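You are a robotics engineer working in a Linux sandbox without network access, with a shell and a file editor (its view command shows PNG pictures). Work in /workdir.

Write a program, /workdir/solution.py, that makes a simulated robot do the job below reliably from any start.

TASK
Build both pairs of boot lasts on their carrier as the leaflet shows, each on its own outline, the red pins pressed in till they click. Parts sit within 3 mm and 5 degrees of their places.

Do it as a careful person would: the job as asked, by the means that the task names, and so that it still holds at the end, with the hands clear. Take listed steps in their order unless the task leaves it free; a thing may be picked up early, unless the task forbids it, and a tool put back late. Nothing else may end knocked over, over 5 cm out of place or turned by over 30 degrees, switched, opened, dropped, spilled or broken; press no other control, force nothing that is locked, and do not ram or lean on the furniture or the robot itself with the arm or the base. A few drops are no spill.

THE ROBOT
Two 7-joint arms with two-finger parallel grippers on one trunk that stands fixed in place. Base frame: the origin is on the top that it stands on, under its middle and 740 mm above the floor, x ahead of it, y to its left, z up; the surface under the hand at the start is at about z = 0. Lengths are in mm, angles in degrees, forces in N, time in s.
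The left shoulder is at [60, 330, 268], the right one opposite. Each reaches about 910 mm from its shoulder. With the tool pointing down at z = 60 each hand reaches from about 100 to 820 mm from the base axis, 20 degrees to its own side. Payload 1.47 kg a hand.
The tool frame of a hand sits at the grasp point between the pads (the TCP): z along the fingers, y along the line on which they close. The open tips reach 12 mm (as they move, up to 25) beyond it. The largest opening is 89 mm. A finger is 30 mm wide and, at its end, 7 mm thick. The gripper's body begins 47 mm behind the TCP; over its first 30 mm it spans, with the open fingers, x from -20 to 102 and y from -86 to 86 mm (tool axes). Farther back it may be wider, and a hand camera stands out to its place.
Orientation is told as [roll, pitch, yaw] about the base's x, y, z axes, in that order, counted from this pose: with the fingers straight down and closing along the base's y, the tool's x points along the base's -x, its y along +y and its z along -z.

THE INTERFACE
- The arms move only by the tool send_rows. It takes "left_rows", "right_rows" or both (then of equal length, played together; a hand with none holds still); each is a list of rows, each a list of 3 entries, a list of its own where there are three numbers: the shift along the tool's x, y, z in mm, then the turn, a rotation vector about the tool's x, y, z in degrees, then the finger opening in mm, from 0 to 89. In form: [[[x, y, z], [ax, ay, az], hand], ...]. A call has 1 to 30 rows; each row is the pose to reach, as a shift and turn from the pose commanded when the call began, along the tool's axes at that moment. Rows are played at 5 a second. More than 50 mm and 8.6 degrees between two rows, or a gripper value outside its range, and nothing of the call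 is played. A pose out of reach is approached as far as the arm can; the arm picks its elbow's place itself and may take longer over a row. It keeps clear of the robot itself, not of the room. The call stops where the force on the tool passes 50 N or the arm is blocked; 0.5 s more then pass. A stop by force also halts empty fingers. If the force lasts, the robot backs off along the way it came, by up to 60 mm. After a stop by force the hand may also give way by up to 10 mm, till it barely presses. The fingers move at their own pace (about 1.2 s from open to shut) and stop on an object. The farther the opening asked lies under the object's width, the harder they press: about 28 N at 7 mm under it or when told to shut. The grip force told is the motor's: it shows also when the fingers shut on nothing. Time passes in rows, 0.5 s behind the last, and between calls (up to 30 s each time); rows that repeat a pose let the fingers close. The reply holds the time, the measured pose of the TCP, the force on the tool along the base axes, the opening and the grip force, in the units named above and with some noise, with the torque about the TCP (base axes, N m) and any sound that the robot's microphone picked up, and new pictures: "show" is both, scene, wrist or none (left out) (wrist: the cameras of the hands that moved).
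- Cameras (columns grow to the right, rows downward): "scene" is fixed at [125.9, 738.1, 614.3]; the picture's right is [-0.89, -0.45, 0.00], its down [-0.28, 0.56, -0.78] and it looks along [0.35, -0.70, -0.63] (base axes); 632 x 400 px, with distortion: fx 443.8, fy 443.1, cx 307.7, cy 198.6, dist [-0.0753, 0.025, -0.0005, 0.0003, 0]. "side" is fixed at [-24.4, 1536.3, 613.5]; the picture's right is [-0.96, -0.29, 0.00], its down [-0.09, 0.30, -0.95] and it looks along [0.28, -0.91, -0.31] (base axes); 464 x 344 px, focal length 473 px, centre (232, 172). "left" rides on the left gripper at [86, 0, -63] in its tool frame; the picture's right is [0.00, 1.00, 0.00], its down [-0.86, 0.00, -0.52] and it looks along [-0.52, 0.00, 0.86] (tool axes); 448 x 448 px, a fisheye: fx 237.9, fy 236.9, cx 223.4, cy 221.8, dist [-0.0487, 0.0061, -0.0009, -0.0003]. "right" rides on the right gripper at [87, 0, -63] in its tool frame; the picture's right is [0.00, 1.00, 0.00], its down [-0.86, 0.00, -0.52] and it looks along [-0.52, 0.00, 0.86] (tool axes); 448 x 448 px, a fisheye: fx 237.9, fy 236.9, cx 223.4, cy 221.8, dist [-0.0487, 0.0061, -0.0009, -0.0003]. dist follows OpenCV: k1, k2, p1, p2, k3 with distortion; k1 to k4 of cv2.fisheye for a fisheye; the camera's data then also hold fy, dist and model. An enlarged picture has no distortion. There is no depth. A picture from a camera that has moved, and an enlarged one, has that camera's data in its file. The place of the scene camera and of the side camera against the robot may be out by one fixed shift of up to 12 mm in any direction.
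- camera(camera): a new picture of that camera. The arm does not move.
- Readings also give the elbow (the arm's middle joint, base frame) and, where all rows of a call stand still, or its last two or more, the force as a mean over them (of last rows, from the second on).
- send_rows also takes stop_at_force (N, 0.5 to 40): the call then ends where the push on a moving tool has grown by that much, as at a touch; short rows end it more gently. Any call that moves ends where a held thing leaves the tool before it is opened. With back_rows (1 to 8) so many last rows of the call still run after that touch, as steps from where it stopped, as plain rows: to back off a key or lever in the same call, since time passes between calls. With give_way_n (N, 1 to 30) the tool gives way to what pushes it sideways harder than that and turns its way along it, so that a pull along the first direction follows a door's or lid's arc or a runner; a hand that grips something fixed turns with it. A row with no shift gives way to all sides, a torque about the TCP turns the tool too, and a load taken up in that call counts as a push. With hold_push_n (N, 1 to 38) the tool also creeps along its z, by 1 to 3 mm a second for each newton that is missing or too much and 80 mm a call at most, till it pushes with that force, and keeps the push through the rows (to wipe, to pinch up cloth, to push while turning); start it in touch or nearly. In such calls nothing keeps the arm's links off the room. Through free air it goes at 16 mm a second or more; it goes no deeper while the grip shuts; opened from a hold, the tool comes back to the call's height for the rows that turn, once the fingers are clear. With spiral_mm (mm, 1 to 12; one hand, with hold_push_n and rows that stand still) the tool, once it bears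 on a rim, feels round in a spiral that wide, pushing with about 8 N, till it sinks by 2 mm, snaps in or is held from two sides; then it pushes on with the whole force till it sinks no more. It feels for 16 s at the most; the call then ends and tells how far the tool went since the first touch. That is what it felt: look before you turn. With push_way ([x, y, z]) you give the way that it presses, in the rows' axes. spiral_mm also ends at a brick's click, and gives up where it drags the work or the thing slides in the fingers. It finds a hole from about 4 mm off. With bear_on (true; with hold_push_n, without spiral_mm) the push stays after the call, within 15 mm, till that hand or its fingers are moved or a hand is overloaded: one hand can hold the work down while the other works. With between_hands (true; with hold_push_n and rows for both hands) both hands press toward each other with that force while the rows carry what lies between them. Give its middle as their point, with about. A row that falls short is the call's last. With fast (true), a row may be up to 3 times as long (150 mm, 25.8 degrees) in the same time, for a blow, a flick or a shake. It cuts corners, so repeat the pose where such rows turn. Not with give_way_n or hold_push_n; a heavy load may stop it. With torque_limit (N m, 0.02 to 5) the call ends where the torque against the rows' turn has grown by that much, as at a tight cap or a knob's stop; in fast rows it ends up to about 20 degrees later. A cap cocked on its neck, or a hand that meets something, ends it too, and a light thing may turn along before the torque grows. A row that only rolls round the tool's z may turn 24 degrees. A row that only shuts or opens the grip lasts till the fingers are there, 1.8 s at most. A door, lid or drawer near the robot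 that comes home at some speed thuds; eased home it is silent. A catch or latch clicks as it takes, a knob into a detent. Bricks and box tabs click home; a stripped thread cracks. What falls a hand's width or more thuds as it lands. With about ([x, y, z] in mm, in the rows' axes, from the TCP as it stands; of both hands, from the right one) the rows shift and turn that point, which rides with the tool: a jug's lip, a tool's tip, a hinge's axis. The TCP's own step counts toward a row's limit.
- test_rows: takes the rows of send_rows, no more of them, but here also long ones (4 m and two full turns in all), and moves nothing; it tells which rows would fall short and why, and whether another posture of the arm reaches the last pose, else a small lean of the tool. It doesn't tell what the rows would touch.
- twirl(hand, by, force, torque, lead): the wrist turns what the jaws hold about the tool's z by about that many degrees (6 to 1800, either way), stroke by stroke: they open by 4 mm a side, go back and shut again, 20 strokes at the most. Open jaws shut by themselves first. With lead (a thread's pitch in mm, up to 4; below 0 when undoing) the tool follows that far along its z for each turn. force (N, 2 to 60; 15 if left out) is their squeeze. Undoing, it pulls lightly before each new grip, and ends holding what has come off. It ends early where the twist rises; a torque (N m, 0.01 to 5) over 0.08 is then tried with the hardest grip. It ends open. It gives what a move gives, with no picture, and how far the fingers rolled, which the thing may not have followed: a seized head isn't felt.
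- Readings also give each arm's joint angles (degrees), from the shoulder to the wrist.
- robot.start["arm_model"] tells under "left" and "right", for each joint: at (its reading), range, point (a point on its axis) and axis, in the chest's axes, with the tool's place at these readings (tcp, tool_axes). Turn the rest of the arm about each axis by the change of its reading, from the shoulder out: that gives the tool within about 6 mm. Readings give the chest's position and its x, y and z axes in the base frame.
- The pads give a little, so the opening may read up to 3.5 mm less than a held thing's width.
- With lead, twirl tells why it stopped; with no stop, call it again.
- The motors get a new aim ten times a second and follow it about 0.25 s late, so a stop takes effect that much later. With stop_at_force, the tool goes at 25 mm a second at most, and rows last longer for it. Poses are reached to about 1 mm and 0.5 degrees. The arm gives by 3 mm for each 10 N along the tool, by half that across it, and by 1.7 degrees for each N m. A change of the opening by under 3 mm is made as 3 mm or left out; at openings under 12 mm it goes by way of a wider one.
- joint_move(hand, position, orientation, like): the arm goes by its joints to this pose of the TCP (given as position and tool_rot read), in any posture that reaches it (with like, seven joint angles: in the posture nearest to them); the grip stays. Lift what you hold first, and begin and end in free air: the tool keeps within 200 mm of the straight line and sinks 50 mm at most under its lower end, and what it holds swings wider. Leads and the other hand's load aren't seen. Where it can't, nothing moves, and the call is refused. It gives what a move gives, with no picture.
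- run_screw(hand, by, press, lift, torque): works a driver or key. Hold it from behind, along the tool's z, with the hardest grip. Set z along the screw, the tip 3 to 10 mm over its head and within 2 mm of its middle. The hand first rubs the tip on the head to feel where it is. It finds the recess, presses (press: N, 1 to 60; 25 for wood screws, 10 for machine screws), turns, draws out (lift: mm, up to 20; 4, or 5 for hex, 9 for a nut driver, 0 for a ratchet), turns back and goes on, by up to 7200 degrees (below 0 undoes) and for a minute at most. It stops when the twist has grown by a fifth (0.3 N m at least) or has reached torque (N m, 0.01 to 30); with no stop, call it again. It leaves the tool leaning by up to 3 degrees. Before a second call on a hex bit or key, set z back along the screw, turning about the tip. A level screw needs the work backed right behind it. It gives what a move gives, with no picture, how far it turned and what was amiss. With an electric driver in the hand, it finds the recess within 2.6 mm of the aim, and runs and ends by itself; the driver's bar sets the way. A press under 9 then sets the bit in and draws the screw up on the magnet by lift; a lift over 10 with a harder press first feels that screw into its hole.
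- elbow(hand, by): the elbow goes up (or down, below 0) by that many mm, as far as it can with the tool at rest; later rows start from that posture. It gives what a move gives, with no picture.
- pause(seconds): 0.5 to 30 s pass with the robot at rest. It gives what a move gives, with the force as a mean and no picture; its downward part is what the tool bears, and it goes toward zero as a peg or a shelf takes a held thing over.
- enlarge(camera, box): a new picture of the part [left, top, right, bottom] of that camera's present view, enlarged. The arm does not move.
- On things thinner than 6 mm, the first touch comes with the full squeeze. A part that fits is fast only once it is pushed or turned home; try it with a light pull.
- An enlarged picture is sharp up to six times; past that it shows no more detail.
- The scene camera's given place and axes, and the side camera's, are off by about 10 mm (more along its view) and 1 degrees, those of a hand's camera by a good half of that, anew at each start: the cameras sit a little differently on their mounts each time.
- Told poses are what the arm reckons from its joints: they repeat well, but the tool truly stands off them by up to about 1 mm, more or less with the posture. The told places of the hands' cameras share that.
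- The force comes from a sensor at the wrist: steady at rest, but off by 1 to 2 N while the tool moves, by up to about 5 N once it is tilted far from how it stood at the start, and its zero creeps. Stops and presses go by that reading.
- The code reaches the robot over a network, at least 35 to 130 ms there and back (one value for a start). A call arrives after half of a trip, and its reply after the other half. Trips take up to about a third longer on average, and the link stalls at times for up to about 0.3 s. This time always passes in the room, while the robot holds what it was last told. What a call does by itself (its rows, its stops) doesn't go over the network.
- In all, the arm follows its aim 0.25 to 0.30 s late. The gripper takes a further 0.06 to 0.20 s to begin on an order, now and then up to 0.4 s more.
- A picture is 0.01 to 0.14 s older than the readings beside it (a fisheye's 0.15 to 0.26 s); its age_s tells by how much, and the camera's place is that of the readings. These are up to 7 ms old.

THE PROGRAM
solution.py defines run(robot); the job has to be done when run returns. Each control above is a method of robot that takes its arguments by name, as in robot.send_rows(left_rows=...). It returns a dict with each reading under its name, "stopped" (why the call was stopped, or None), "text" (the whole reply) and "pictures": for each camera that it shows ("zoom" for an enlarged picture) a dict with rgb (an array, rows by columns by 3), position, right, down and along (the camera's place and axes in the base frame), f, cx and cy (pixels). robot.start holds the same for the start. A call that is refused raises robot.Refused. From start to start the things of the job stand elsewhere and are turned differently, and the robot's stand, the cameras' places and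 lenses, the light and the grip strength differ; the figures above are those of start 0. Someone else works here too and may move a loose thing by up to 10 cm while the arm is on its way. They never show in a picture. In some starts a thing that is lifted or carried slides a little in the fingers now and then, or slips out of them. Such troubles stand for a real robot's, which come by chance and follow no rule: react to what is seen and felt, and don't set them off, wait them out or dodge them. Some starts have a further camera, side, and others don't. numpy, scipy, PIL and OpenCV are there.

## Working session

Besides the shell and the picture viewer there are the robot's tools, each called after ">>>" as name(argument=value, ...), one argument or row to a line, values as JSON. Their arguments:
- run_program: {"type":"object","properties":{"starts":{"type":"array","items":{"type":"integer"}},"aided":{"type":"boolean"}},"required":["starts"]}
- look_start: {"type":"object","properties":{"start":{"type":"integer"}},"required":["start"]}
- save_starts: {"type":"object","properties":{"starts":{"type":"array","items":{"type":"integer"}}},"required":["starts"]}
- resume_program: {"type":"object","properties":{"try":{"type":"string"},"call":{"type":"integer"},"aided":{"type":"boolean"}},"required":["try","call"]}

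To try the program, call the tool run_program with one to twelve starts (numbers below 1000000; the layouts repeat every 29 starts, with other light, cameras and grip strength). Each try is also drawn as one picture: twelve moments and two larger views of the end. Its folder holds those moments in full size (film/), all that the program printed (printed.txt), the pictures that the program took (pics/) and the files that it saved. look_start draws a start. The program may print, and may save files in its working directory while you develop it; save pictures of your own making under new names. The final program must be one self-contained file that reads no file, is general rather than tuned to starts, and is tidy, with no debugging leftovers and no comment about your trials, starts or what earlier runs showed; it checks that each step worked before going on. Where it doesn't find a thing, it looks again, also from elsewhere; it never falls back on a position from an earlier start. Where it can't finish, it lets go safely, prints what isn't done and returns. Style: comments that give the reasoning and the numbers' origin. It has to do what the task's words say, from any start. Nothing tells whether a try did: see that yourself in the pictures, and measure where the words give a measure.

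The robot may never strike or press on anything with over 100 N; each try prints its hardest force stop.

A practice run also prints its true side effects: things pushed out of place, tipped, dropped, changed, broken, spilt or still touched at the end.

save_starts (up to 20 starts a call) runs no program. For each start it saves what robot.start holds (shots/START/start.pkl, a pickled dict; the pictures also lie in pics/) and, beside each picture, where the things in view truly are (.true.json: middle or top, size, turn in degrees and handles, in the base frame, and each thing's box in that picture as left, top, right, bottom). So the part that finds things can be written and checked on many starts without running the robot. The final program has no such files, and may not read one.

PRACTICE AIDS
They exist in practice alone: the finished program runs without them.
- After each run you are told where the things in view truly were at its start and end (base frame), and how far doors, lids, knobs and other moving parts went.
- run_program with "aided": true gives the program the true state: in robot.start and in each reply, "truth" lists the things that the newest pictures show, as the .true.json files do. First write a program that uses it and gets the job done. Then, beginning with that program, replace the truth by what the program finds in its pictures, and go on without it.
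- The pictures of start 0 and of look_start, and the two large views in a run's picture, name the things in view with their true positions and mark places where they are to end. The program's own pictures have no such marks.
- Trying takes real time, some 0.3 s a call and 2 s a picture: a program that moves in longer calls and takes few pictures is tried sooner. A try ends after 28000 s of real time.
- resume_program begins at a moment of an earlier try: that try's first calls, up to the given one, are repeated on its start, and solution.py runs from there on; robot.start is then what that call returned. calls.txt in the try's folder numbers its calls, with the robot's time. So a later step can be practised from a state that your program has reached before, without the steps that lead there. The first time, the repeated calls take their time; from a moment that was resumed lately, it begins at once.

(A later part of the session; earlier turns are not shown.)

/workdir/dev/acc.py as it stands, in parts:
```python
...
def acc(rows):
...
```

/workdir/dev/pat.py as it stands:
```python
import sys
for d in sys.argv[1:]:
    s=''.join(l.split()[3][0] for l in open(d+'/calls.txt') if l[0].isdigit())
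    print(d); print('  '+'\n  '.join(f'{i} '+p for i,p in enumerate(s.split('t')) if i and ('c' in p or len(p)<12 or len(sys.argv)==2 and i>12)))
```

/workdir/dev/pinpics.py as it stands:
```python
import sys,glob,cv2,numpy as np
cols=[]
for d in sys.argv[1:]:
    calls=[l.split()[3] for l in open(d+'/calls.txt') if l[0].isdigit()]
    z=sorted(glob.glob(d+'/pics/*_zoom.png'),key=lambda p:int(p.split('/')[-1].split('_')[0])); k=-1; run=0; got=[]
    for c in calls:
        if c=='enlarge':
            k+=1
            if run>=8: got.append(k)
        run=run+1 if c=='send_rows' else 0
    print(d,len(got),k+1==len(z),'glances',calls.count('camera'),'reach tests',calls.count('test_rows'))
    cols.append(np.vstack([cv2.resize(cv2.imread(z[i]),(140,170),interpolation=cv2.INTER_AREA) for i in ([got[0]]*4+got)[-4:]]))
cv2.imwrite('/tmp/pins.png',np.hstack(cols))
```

>>> run_program(
  starts=[584015,576010,704805,843550,578967,590881,245848,344073,414760,322792],
)

```text
start 584015: the program ran to its end; ended at 756 s after 410 calls; force stops 0; side effects: none; picture: runs/052_start584015/film.png
truly, at the start (base frame, mm): last carrier middle [337.0, -263.0, 14.0], turned -103.0 degrees; yellow heel piece middle [501.0, 48.0, 42.0], turned -9.0 degrees; yellow left forepart middle [152.0, -461.0, 25.0], turned -8.0 degrees; yellow instep block middle [381.0, -32.0, 27.0], turned -9.0 degrees; yellow heel piece middle [375.0, -503.0, 42.0], turned -13.0 degrees; yellow right forepart middle [281.0, 100.0, 25.0], turned -14.0 degrees; yellow instep block middle [255.0, -589.0, 27.0], turned -13.0 degrees; blue heel piece middle [476.0, -53.0, 42.0], turned -11.0 degrees; blue left forepart middle [139.0, -568.0, 26.0], turned -10.0 degrees;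 blue instep block middle [404.0, 72.0, 27.0], turned -11.0 degrees; blue heel piece middle [351.0, -605.0, 42.0], turned -14.0 degrees; blue right forepart middle [265.0, -5.0, 26.0], turned -15.0 degrees; blue instep block middle [276.0, -485.0, 27.0], turned -14.0 degrees; red lock pin middle [352.0, 29.0, 28.0], turned 78.0 degrees; red lock pin middle [440.0, 10.0, 28.0], turned 78.0 degrees; red lock pin middle [225.0, -529.0, 28.0], turned 79.0 degrees
truly, at the end (base frame, mm): last carrier middle [337.0, -263.0, 14.0], turned -103.0 degrees; yellow heel piece middle [304.0, -214.0, 49.0], turned -13.0 degrees; yellow left forepart middle [389.0, -154.0, 32.0], turned -14.0 degrees; yellow instep block middle [365.0, -146.0, 64.0], turned -14.0 degrees; yellow heel piece middle [322.0, -136.0, 49.0], turned -13.0 degrees; yellow right forepart middle [372.0, -228.0, 32.0], turned -13.0 degrees; yellow instep block middle [347.0, -224.0, 64.0], turned -13.0 degrees; blue heel piece middle [283.0, -291.0, 49.0], turned -13.0 degrees; blue left forepart middle [360.0, -311.0, 34.0], turned -13.0 degrees; blue instep block middle [311.0, -379.0, 64.0], turned -13.0 degrees; blue heel piece middle [265.0, -369.0, 49.0], turned -13.0 degrees; blue right forepart middle [343.0, -385.0, 34.0], turned -13.0 degrees; blue instep block middle [329.0, -302.0, 64.0], turned -13.0 degrees; red lock pin middle [355.0, -226.0, 52.0], turned 94.0 degrees; red lock pin middle [373.0, -149.0, 52.0], turned 153.0 degrees; red lock pin middle [337.0, -304.0, 52.0], turned 96.0 degrees

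start 576010: the program ran to its end; ended at 883 s after 455 calls; force stops 0; side effects: none; picture: runs/052_start576010/film.png
truly, at the start (base frame, mm): last carrier middle [329.0, -72.0, 14.0], turned -172.0 degrees; yellow heel piece middle [521.0, 232.0, 42.0], turned -3.0 degrees; yellow left forepart middle [224.0, -332.0, 25.0], turned 1.0 degrees; yellow instep block middle [409.0, 140.0, 27.0], turned -3.0 degrees; yellow heel piece middle [451.0, -338.0, 42.0], turned -4.0 degrees; yellow right forepart middle [296.0, 261.0, 25.0], turned -8.0 degrees; yellow instep block middle [346.0, -442.0, 27.0], turned -4.0 degrees; blue heel piece middle [506.0, 129.0, 42.0], turned -5.0 degrees; blue left forepart middle [228.0, -439.0, 26.0], turned -1.0 degrees; blue instep block middle [421.0, 246.0, 27.0], turned -5.0 degrees; blue heel piece middle [444.0, -443.0, 42.0], turned -5.0 degrees; blue right forepart middle [291.0, 155.0, 26.0], turned -9.0 degrees; blue instep block middle [350.0, -336.0, 27.0], turned -5.0 degrees; red lock pin middle [374.0, 198.0, 28.0], turned 84.0 degrees; red lock pin middle [464.0, 188.0, 28.0], turned 84.0 degrees; red lock pin middle [307.0, -387.0, 28.0], turned 88.0 degrees
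truly, at the end (base frame, mm): last carrier middle [329.0, -72.0, 14.0], turned -172.0 degrees; yellow heel piece middle [362.0, -23.0, 49.0], turned -81.0 degrees; yellow left forepart middle [450.0, -82.0, 32.0], turned -82.0 degrees; yellow instep block middle [368.0, -67.0, 64.0], turned -82.0 degrees; yellow heel piece middle [441.0, -12.0, 49.0], turned -80.0 degrees; yellow right forepart middle [373.0, -92.0, 32.0], turned -81.0 degrees; yellow instep block middle [448.0, -56.0, 64.0], turned -82.0 degrees; blue heel piece middle [203.0, -43.0, 49.0], turned -82.0 degrees; blue left forepart middle [291.0, -112.0, 34.0], turned -82.0 degrees; blue instep block middle [288.0, -79.0, 64.0], turned -82.0 degrees; blue heel piece middle [282.0, -32.0, 49.0], turned -83.0 degrees; blue right forepart middle [216.0, -122.0, 34.0], turned -82.0 degrees; blue instep block middle [209.0, -90.0, 64.0], turned -82.0 degrees; red lock pin middle [289.0, -87.0, 52.0], turned -29.0 degrees; red lock pin middle [369.0, -75.0, 52.0], turned -58.0 degrees; red lock pin middle [210.0, -98.0, 52.0], turned -175.0 degrees

start 704805: the program ran to its end; ended at 770 s after 432 calls; force stops 1, the hardest at 50 N; side effects: none; picture: runs/052_start704805/film.png
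truly, at the start (base frame, mm): last carrier middle [401.0, -5.0, 14.0], turned -94.0 degrees; yellow heel piece middle [520.0, 313.0, 42.0], turned -1.0 degrees; yellow left forepart middle [238.0, -222.0, 25.0], turned -3.0 degrees; yellow instep block middle [412.0, 216.0, 27.0], turned -1.0 degrees; yellow heel piece middle [464.0, -244.0, 42.0], turned -8.0 degrees; yellow right forepart middle [294.0, 332.0, 25.0], turned -6.0 degrees; yellow instep block middle [353.0, -340.0, 27.0], turned -8.0 degrees; blue heel piece middle [510.0, 209.0, 42.0], turned -3.0 degrees; blue left forepart middle [235.0, -329.0, 26.0], turned -5.0 degrees; blue instep block middle [419.0, 322.0, 27.0], turned -3.0 degrees; blue heel piece middle [450.0, -348.0, 42.0], turned -9.0 degrees; blue right forepart middle [293.0, 226.0, 26.0], turned -7.0 degrees; blue instep block middle [364.0, -234.0, 27.0], turned -9.0 degrees; red lock pin middle [375.0, 272.0, 28.0], turned 86.0 degrees; red lock pin middle [464.0, 266.0, 28.0], turned 86.0 degrees; red lock pin middle [317.0, -283.0, 28.0], turned 84.0 degrees
truly, at the end (base frame, mm): last carrier middle [401.0, -5.0, 14.0], turned -94.0 degrees; yellow heel piece middle [365.0, 118.0, 49.0], turned -4.0 degrees; yellow left forepart middle [436.0, 112.0, 32.0], turned -4.0 degrees; yellow instep block middle [410.0, 115.0, 64.0], turned -4.0 degrees; yellow heel piece middle [360.0, 37.0, 49.0], turned -4.0 degrees; yellow right forepart middle [431.0, 35.0, 32.0], turned -4.0 degrees; yellow instep block middle [405.0, 35.0, 64.0], turned -4.0 degrees; blue heel piece middle [346.0, -121.0, 49.0], turned -4.0 degrees; blue left forepart middle [431.0, -50.0, 34.0], turned -4.0 degrees; blue instep block middle [393.0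, -124.0, 64.0], turned -4.0 degrees; blue heel piece middle [351.0, -42.0, 49.0], turned -4.0 degrees; blue right forepart middle [426.0, -123.0, 34.0], turned -4.0 degrees; blue instep block middle [398.0, -45.0, 64.0], turned -4.0 degrees; red lock pin middle [414.0, 34.0, 52.0], turned 82.0 degrees; red lock pin middle [419.0, 115.0, 52.0], turned -7.0 degrees; red lock pin middle [401.0, -124.0, 52.0], turned 80.0 degrees

start 843550: the program ran to its end; ended at 905 s after 504 calls; force stops 1, the hardest at 50 N; side effects: none; picture: runs/052_start843550/film.png
truly, at the start (base frame, mm): last carrier middle [383.0, 47.0, 14.0], turned -86.0 degrees; yellow heel piece middle [459.0, 378.0, 42.0], turned 7.0 degrees; yellow left forepart middle [252.0, -204.0, 25.0], turned 4.0 degrees; yellow instep block middle [365.0, 267.0, 27.0], turned 7.0 degrees; yellow heel piece middle [479.0, -196.0, 42.0], turned -1.0 degrees; yellow right forepart middle [232.0, 366.0, 25.0], turned 2.0 degrees; yellow instep block middle [381.0, -306.0, 27.0], turned -1.0 degrees; blue heel piece middle [463.0, 273.0, 42.0], turned 5.0 degrees; blue left forepart middle [263.0, -311.0, 26.0], turned 2.0 degrees; blue instep block middle [358.0, 374.0, 27.0], turned 5.0 degrees; blue heel piece middle [478.0, -301.0, 42.0], turned -2.0 degrees; blue right forepart middle [246.0, 261.0, 26.0], turned 1.0 degrees; blue instep block middle [378.0, -200.0, 27.0], turned -2.0 degrees; red lock pin middle [320.0, 318.0, 28.0], turned 94.0 degrees; red lock pin middle [410.0, 324.0, 28.0], turned 94.0 degrees; red lock pin middle [338.0, -254.0, 28.0], turned 91.0 degrees
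truly, at the end (base frame, mm): last carrier middle [383.0, 47.0, 14.0], turned -86.0 degrees; yellow heel piece middle [332.0, 164.0, 49.0], turned 3.0 degrees; yellow left forepart middle [402.0, 165.0, 32.0], turned 3.0 degrees; yellow instep block middle [376.0, 165.0, 64.0], turned 3.0 degrees; yellow heel piece middle [337.0, 84.0, 49.0], turned 6.0 degrees; yellow right forepart middle [408.0, 90.0, 32.0], turned 3.0 degrees; yellow instep block middle [382.0, 87.0, 64.0], turned 3.0 degrees; blue heel piece middle [345.0, -76.0, 49.0], turned 5.0 degrees; blue left forepart middle [419.0, 7.0, 34.0], turned 4.0 degrees; blue instep block middle [393.0, -73.0, 64.0], turned 3.0 degrees; blue heel piece middle [339.0, 4.0, 49.0], turned 4.0 degrees; blue right forepart middle [425.0, -69.0, 34.0], turned 3.0 degrees; blue instep block middle [387.0, 7.0, 64.0], turned 4.0 degrees; red lock pin middle [391.0, 88.0, 52.0], turned 98.0 degrees; red lock pin middle [385.0, 166.0, 52.0], turned 98.0 degrees; red lock pin middle [401.0, -72.0, 52.0], turned 96.0 degrees

start 578967: the program ran to its end; ended at 833 s after 443 calls; force stops 0; side effects: none; picture: runs/052_start578967/film.png
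truly, at the start (base frame, mm): last carrier middle [389.0, -43.0, 14.0], turned -90.0 degrees; yellow heel piece middle [484.0, 282.0, 42.0], turned 3.0 degrees; yellow left forepart middle [251.0, -287.0, 25.0], turned 5.0 degrees; yellow instep block middle [384.0, 178.0, 27.0], turned 3.0 degrees; yellow heel piece middle [478.0, -277.0, 42.0], turned 0.0 degrees; yellow right forepart middle [257.0, 285.0, 25.0], turned -2.0 degrees; yellow instep block middle [380.0, -388.0, 27.0], turned 0.0 degrees; blue heel piece middle [482.0, 178.0, 42.0], turned 1.0 degrees; blue left forepart middle [262.0, -394.0, 26.0], turned 3.0 degrees; blue instep block middle [383.0, 284.0, 27.0], turned 1.0 degrees; blue heel piece middle [478.0, -382.0, 42.0], turned -1.0 degrees; blue right forepart middle [265.0, 179.0, 26.0], turned -3.0 degrees; blue instep block middle [377.0, -282.0, 27.0], turned -1.0 degrees; red lock pin middle [342.0, 231.0, 28.0], turned 90.0 degrees; red lock pin middle [432.0, 232.0, 28.0], turned 90.0 degrees; red lock pin middle [337.0, -336.0, 28.0], turned 92.0 degrees
truly, at the end (base frame, mm): last carrier middle [388.0, -43.0, 14.0], turned -90.0 degrees; yellow heel piece middle [345.0, 76.0, 49.0], turned 0.0 degrees; yellow left forepart middle [415.0, 75.0, 32.0], turned 1.0 degrees; yellow instep block middle [389.0, 76.0, 64.0], turned 1.0 degrees; yellow heel piece middle [345.0, -3.0, 49.0], turned 1.0 degrees; yellow right forepart middle [416.0, -1.0, 32.0], turned 0.0 degrees; yellow instep block middle [390.0, -3.0, 64.0], turned 0.0 degrees; blue heel piece middle [342.0, -164.0, 49.0], turned 0.0 degrees; blue left forepart middle [422.0, -85.0, 34.0], turned 0.0 degrees; blue instep block middle [390.0, -164.0, 64.0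], turned 1.0 degrees; blue heel piece middle [342.0, -83.0, 49.0], turned 0.0 degrees; blue right forepart middle [422.0, -161.0, 34.0], turned 0.0 degrees; blue instep block middle [389.0, -83.0, 64.0], turned 0.0 degrees; red lock pin middle [398.0, -163.0, 52.0], turned 91.0 degrees; red lock pin middle [398.0, 77.0, 52.0], turned 31.0 degrees; red lock pin middle [398.0, -83.0, 52.0], turned 92.0 degrees

start 590881: the program ran to its end; ended at 900 s after 484 calls; force stops 0; side effects: none; picture: runs/052_start590881/film.png
truly, at the start (base frame, mm): last carrier middle [372.0, -37.0, 14.0], turned -90.0 degrees; yellow heel piece middle [469.0, 288.0, 42.0], turned 3.0 degrees; yellow left forepart middle [226.0, -277.0, 25.0], turned 2.0 degrees; yellow instep block middle [369.0, 184.0, 27.0], turned 3.0 degrees; yellow heel piece middle [453.0, -278.0, 42.0], turned -3.0 degrees; yellow right forepart middle [242.0, 292.0, 25.0], turned -2.0 degrees; yellow instep block middle [351.0, -384.0, 27.0], turned -3.0 degrees; blue heel piece middle [466.0, 184.0, 42.0], turned 1.0 degrees; blue left forepart middle [233.0, -385.0, 26.0], turned 0.0 degrees; blue instep block middle [369.0, 291.0, 27.0], turned 1.0 degrees; blue heel piece middle [449.0, -383.0, 42.0], turned -4.0 degrees; blue right forepart middle [42.0, 191.0, 21.0], turned 102.0 degrees; blue instep block middle [352.0, -278.0, 27.0], turned -4.0 degrees; red lock pin middle [327.0, 238.0, 28.0], turned 90.0 degrees; red lock pin middle [417.0, 238.0, 28.0], turned 90.0 degrees; red lock pin middle [310.0, -331.0, 28.0], turned 89.0 degrees
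truly, at the end (base frame, mm): last carrier middle [372.0, -37.0, 14.0], turned -90.0 degrees; yellow heel piece middle [328.0, 83.0, 49.0], turned 0.0 degrees; yellow left forepart middle [398.0, 81.0, 32.0], turned 0.0 degrees; yellow instep block middle [373.0, 83.0, 64.0], turned 0.0 degrees; yellow heel piece middle [328.0, 3.0, 49.0], turned 0.0 degrees; yellow right forepart middle [398.0, 5.0, 32.0], turned 0.0 degrees; yellow instep block middle [373.0, 3.0, 64.0], turned 0.0 degrees; blue heel piece middle [325.0, -157.0, 49.0], turned 0.0 degrees; blue left forepart middle [405.0, -78.0, 34.0], turned 1.0 degrees; blue instep block middle [372.0, -156.0, 64.0], turned 0.0 degrees; blue heel piece middle [325.0, -77.0, 49.0], turned 0.0 degrees; blue right forepart middle [405.0, -154.0, 34.0], turned 0.0 degrees; blue instep block middle [372.0, -76.0, 64.0], turned 1.0 degrees; red lock pin middle [381.0, 4.0, 52.0], turned 88.0 degrees; red lock pin middle [381.0, 83.0, 52.0], turned 29.0 degrees; red lock pin middle [380.0, -156.0, 52.0], turned 90.0 degrees

start 245848: the program ran to its end; ended at 861 s after 475 calls; force stops 1, the hardest at 50 N; side effects: none; picture: runs/052_start245848/film.png
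truly, at the start (base frame, mm): last carrier middle [395.0, -33.0, 14.0], turned -100.0 degrees; yellow heel piece middle [547.0, 271.0, 42.0], turned -7.0 degrees; yellow left forepart middle [228.0, -230.0, 25.0], turned -7.0 degrees; yellow instep block middle [430.0, 186.0, 27.0], turned -7.0 degrees; yellow heel piece middle [452.0, -266.0, 42.0], turned -12.0 degrees; yellow right forepart middle [324.0, 314.0, 25.0], turned -12.0 degrees; yellow instep block middle [335.0, -355.0, 27.0], turned -12.0 degrees; blue heel piece middle [526.0, 169.0, 42.0], turned -9.0 degrees; blue left forepart middle [218.0, -336.0, 26.0], turned -9.0 degrees; blue instep block middle [448.0, 291.0, 27.0], turned -9.0 degrees; blue heel piece middle [431.0, -369.0, 42.0], turned -13.0 degrees; blue right forepart middle [312.0, 208.0, 26.0], turned -13.0 degrees; blue instep block middle [353.0, -250.0, 27.0], turned -13.0 degrees; red lock pin middle [398.0, 246.0, 28.0], turned 80.0 degrees; red lock pin middle [487.0, 230.0, 28.0], turned 80.0 degrees; red lock pin middle [303.0, -296.0, 28.0], turned 80.0 degrees
truly, at the end (base frame, mm): last carrier middle [395.0, -33.0, 14.0], turned -100.0 degrees; yellow heel piece middle [373.0, 93.0, 49.0], turned -10.0 degrees; yellow left forepart middle [442.0, 79.0, 32.0], turned -10.0 degrees; yellow instep block middle [402.0, 6.0, 64.0], turned -10.0 degrees; yellow heel piece middle [359.0, 14.0, 49.0], turned -10.0 degrees; yellow right forepart middle [428.0, 3.0, 32.0], turned -10.0 degrees; yellow instep block middle [418.0, 85.0, 64.0], turned -10.0 degrees; blue heel piece middle [328.0, -142.0, 49.0], turned -10.0 degrees; blue left forepart middle [420.0, -81.0, 34.0], turned -10.0 degrees; blue instep block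 middle [388.0, -73.0, 64.0], turned -10.0 degrees; blue heel piece middle [342.0, -64.0, 49.0], turned -10.0 degrees; blue right forepart middle [408.0, -154.0, 34.0], turned -10.0 degrees; blue instep block middle [375.0, -151.0, 64.0], turned -10.0 degrees; red lock pin middle [411.0, 5.0, 52.0], turned 39.0 degrees; red lock pin middle [426.0, 84.0, 52.0], turned -21.0 degrees; red lock pin middle [384.0, -152.0, 52.0], turned 71.0 degrees

start 344073: the program ran to its end; ended at 854 s after 442 calls; force stops 1, the hardest at 50 N; side effects: none; picture: runs/052_start344073/film.png
truly, at the start (base frame, mm): last carrier middle [323.0, -34.0, 14.0], turned -163.0 degrees; yellow heel piece middle [546.0, 263.0, 42.0], turned -4.0 degrees; yellow left forepart middle [249.0, -253.0, 25.0], turned -6.0 degrees; yellow instep block middle [433.0, 172.0, 27.0], turned -4.0 degrees; yellow heel piece middle [473.0, -286.0, 42.0], turned -11.0 degrees; yellow right forepart middle [321.0, 294.0, 25.0], turned -9.0 degrees; yellow instep block middle [357.0, -376.0, 27.0], turned -11.0 degrees; blue heel piece middle [530.0, 159.0, 42.0], turned -6.0 degrees; blue left forepart middle [240.0, -360.0, 26.0], turned -8.0 degrees; blue instep block middle [446.0, 278.0, 27.0], turned -6.0 degrees; blue heel piece middle [454.0, -389.0, 42.0], turned -12.0 degrees; blue right forepart middle [315.0, 188.0, 26.0], turned -10.0 degrees; blue instep block middle [374.0, -272.0, 27.0], turned -12.0 degrees; red lock pin middle [399.0, 230.0, 28.0], turned 83.0 degrees; red lock pin middle [488.0, 219.0, 28.0], turned 83.0 degrees; red lock pin middle [324.0, -318.0, 28.0], turned 81.0 degrees
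truly, at the end (base frame, mm): last carrier middle [323.0, -34.0, 14.0], turned -163.0 degrees; yellow heel piece middle [349.0, 19.0, 49.0], turned -73.0 degrees; yellow left forepart middle [445.0, -25.0, 32.0], turned -73.0 degrees; yellow instep block middle [438.0, 0.0, 64.0], turned -73.0 degrees; yellow heel piece middle [426.0, 42.0, 49.0], turned -73.0 degrees; yellow right forepart middle [371.0, -47.0, 32.0], turned -73.0 degrees; yellow instep block middle [363.0, -23.0, 64.0], turned -73.0 degrees; blue heel piece middle [272.0, -1.0, 49.0], turned -73.0 degrees; blue left forepart middle [294.0, -77.0, 34.0], turned -73.0 degrees; blue instep block middle [209.0, -69.0, 64.0], turned -73.0 degrees; blue heel piece middle [195.0, -24.0, 49.0], turned -73.0 degrees; blue right forepart middle [220.0, -99.0, 34.0], turned -73.0 degrees; blue instep block middle [286.0, -46.0, 64.0], turned -73.0 degrees; red lock pin middle [365.0, -31.0, 52.0], turned -20.0 degrees; red lock pin middle [441.0, -8.0, 52.0], turned -82.0 degrees; red lock pin middle [211.0, -77.0, 52.0], turned 7.0 degrees

start 414760: the program ran to its end; ended at 912 s after 473 calls; force stops 1, the hardest at 50 N; side effects: none; picture: runs/052_start414760/film.png
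truly, at the start (base frame, mm): last carrier middle [278.0, -139.0, 14.0], turned -174.0 degrees; yellow heel piece middle [485.0, 177.0, 42.0], turned 2.0 degrees; yellow left forepart middle [242.0, -394.0, 25.0], turned 5.0 degrees; yellow instep block middle [383.0, 75.0, 27.0], turned 2.0 degrees; yellow heel piece middle [468.0, -384.0, 42.0], turned 0.0 degrees; yellow right forepart middle [258.0, 184.0, 25.0], turned -3.0 degrees; yellow instep block middle [371.0, -495.0, 27.0], turned 0.0 degrees; blue heel piece middle [481.0, 73.0, 42.0], turned 0.0 degrees; blue left forepart middle [253.0, -501.0, 26.0], turned 3.0 degrees; blue instep block middle [384.0, 181.0, 27.0], turned 0.0 degrees; blue heel piece middle [469.0, -489.0, 42.0], turned -1.0 degrees; blue right forepart middle [264.0, 78.0, 26.0], turned -4.0 degrees; blue instep block middle [368.0, -388.0, 27.0], turned -1.0 degrees; red lock pin middle [342.0, 129.0, 28.0], turned 89.0 degrees; red lock pin middle [432.0, 127.0, 28.0], turned 89.0 degrees; red lock pin middle [328.0, -443.0, 28.0], turned 92.0 degrees
truly, at the end (base frame, mm): last carrier middle [278.0, -139.0, 14.0], turned -174.0 degrees; yellow heel piece middle [314.0, -92.0, 49.0], turned -84.0 degrees; yellow left forepart middle [400.0, -153.0, 32.0], turned -84.0 degrees; yellow instep block middle [318.0, -136.0, 64.0], turned -84.0 degrees; yellow heel piece middle [394.0, -84.0, 49.0], turned -84.0 degrees; yellow right forepart middle [322.0, -162.0, 32.0], turned -85.0 degrees; yellow instep block middle [399.0, -128.0, 64.0], turned -84.0 degrees; blue heel piece middle [155.0, -105.0, 49.0], turned -85.0 degrees; blue left forepart middle [240.0, -176.0, 34.0], turned -84.0 degrees; blue instep block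 middle [159.0, -152.0, 64.0], turned -85.0 degrees; blue heel piece middle [234.0, -97.0, 49.0], turned -84.0 degrees; blue right forepart middle [165.0, -184.0, 34.0], turned -84.0 degrees; blue instep block middle [239.0, -144.0, 64.0], turned -84.0 degrees; red lock pin middle [160.0, -160.0, 52.0], turned -26.0 degrees; red lock pin middle [240.0, -152.0, 52.0], turned -55.0 degrees; red lock pin middle [319.0, -145.0, 52.0], turned 8.0 degrees

start 322792: the program ran to its end; ended at 892 s after 469 calls; force stops 0; side effects: none; picture: runs/052_start322792/film.png
truly, at the start (base frame, mm): last carrier middle [350.0, -116.0, 14.0], turned 2.0 degrees; yellow heel piece middle [527.0, 167.0, 42.0], turned -5.0 degrees; yellow left forepart middle [229.0, -361.0, 25.0], turned 2.0 degrees; yellow instep block middle [412.0, 79.0, 27.0], turned -5.0 degrees; yellow heel piece middle [456.0, -363.0, 42.0], turned -3.0 degrees; yellow right forepart middle [303.0, 204.0, 25.0], turned -10.0 degrees; yellow instep block middle [353.0, -469.0, 27.0], turned -3.0 degrees; blue heel piece middle [509.0, 65.0, 42.0], turned -7.0 degrees; blue left forepart middle [235.0, -469.0, 26.0], turned 0.0 degrees; blue instep block middle [427.0, 184.0, 27.0], turned -7.0 degrees; blue heel piece middle [451.0, -467.0, 42.0], turned -4.0 degrees; blue right forepart middle [294.0, 98.0, 26.0], turned -11.0 degrees; blue instep block middle [355.0, -362.0, 27.0], turned -4.0 degrees; red lock pin middle [379.0, 138.0, 28.0], turned 82.0 degrees; red lock pin middle [468.0, 125.0, 28.0], turned 82.0 degrees; red lock pin middle [313.0, -415.0, 28.0], turned 89.0 degrees
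truly, at the end (base frame, mm): last carrier middle [350.0, -116.0, 14.0], turned 2.0 degrees; yellow heel piece middle [311.0, -160.0, 49.0], turned 92.0 degrees; yellow left forepart middle [231.0, -93.0, 32.0], turned 92.0 degrees; yellow instep block middle [310.0, -116.0, 64.0], turned 92.0 degrees; yellow heel piece middle [232.0, -163.0, 49.0], turned 91.0 degrees; yellow right forepart middle [307.0, -90.0, 32.0], turned 92.0 degrees; yellow instep block middle [231.0, -118.0, 64.0], turned 92.0 degrees; blue heel piece middle [472.0, -159.0, 49.0], turned 92.0 degrees; blue left forepart middle [392.0, -82.0, 34.0], turned 91.0 degrees; blue instep block middle [470.0, -112.0, 64.0], turned 91.0 degrees; blue heel piece middle [392.0, -161.0, 49.0], turned 91.0 degrees; blue right forepart middle [467.0, -79.0, 34.0], turned 92.0 degrees; blue instep block middle [391.0, -114.0, 64.0], turned 91.0 degrees; red lock pin middle [470.0, -103.0, 52.0], turned -96.0 degrees; red lock pin middle [390.0, -105.0, 52.0], turned 114.0 degrees; red lock pin middle [309.0, -107.0, 52.0], turned 178.0 degrees
```

```bash
cd /workdir && cmp solution.py runs/052_start322792/solution.py && echo identical; cat runs/052_*/printed.txt | wc -c; sed -i "s/if c=='send_rows' else 0/if c in('send_rows','joint_move') else 0/; s/run>=8/run>=9/" dev/pinpics.py; python3 dev/pinpics.py runs/052_*; python3 dev/pat.py runs/052_* runs/049_start523499 runs/049_start816040 runs/049_start209330; cd dev; python3 -c "
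from acc import *
acc([[337,-263,-103,304,-214,322,-136,283,-291,265,-369,389,-154,-14,372,-228,-13,360,-311,-13,343,-385,-13],
[329,-72,-172,362,-23,441,-12,203,-43,282,-32,450,-82,-82,373,-92,-81,291,-112,-82,216,-122,-82],
[401,-5,-94,365,118,360,37,346,-121,351,-42,436,112,-4,431,35,-4,431,-50,-4,426,-123,-4],
[383,47,-86,332,164,337,84,345,-76,339,4,402,165,3,408,90,3,419,7,4,425,-69,3],
[388,-43,-90,345,76,345,-3,342,-164,342,-83,415,75,1,416,-1,0,422,-85,0,422,-161,0],
[372,-37,-90,328,83,328,3,325,-157,325,-77,398,81,0,398,5,0,405,-78,1,405,-154,0],
[395,-33,-100,373,93,359,14,328,-142,342,-64,442,79,-10,428,3,-10,420,-81,-10,408,-154,-10],
[323,-34,-163,349,19,426,42,272,-1,195,-24,445,-25,-73,371,-47,-73,294,-77,-73,220,-99,-73],
[278,-139,-174,314,-92,394,-84,155,-105,234,-97,400,-153,-84,322,-162,-85,240,-176,-84,165,-184,-84],
[350,-116,2,311,-160,232,-163,472,-159,392,-161,231,-93,92,307,-90,92,392,-82,91,467,-79,92]])"
```

```text
identical
0
runs/052_start245848 4 True glances 18 reach tests 18
runs/052_start322792 4 True glances 26 reach tests 17
runs/052_start344073 4 True glances 11 reach tests 16
runs/052_start414760 4 True glances 16 reach tests 18
runs/052_start576010 4 True glances 10 reach tests 16
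runs/052_start578967 4 True glances 11 reach tests 16
runs/052_start584015 4 True glances 12 reach tests 17
runs/052_start590881 4 True glances 19 reach tests 24
runs/052_start704805 4 True glances 11 reach tests 16
runs/052_start843550 4 True glances 13 reach tests 18
runs/052_start245848
  9 esesscscessjs
  11 esessessssscsces
  14 esesseesesesssssescsceessjs
  15 esesseecseesesessssessssssssses
runs/052_start322792
  7 esessscscees
  13 esesseesesesssssesscscscscsscscs
  16 esesseesesessssessssssssssssesscscscscscsces
  17 esessseecseesesessssesssssssssses
runs/052_start344073
  
runs/052_start414760
  3 essssesscsces
  10 esessscsces
  14 esesseeesesesssssescscessjs
runs/052_start576010
  
runs/052_start578967
  
runs/052_start584015
  16 sesscsces
runs/052_start590881
  8 s
  9 ss
  10 s
  11 s
  12 ssjs
  13 ssjs
  14 sssjs
  20 escsceescsceesscsces
  22 esesseesesessssesssssssssesscscees
runs/052_start704805
  
runs/052_start843550
  5 sessssessssjscscessjs
  7 ses
runs/049_start523499
  12 esesseesesesssssescsces
runs/049_start816040
  12 esesseesesesssssescsces
runs/049_start209330
  
[-0.2 -0.8 -0.9] [-0.1  0.2  0.1] [0.1 0.2 0.1] [0.3 0.3 0.1]
[ 1.1  0.2 -0.2] [ 0.  -0.5  0.8] [ 1.2 -0.9 -0.2] [ 0.4 -0.6 -0.2]
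[ 1.2  0.7 -0.1] [ 1.5  0.5 -0.1] [ 0.4 -0.8 -0.1] [ 0.4  2.  -0.1]
[ 0.7 -2.  -0.8] [ 1.6 -0.3 -0.8] [ 0.2 -0.3  0.2] [ 1.1 -0.6 -0.8]
[ 0.7 -0.2  1. ] [ 1.6  0.7 -0. ] [ 0.7  0.3 -0. ] [ 0.6  0.3 -0. ]
[ 0.2 -0.5  0. ] [0.2 0.5 0. ] [0.3 1.  1. ] [0.3 1.  0. ]
[ 0.6 -0.1  0.1] [ 0.2 -0.5  0.1] [ 0.2 -1.   0.1] [1.3 1.  0.1]
[0.2 0.8 0.3] [0.  0.5 0.3] [-0.3  1.6  0.3] [-0.4  0.4  0.3]
[-0.2  1.1  0.3] [ 1.  -0.5 -0.7] [-0.2  0.1  0.3] [0.3 0.6 0.3]
[0.4 0.  0.2] [1.1 0.9 0.2] [-0.4 -0.8 -0.8] [0.3 0.2 0.2]
```

View /tmp/pins.png

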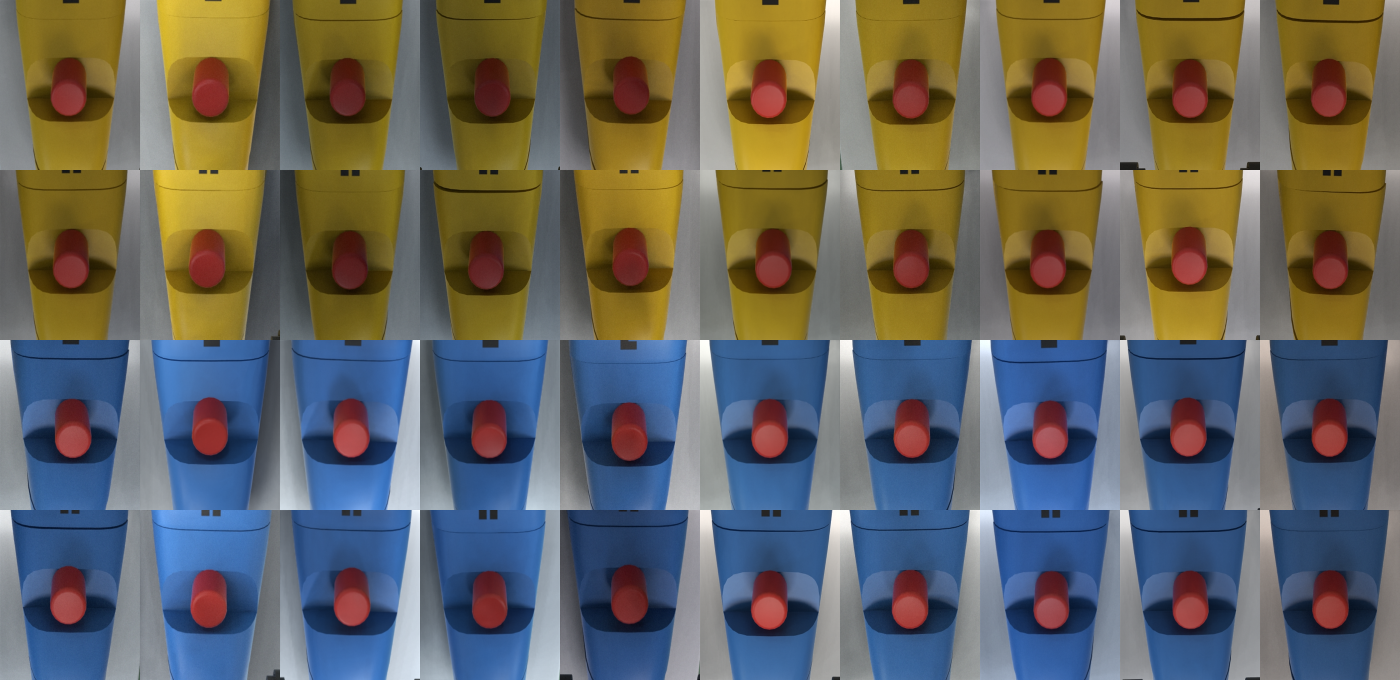

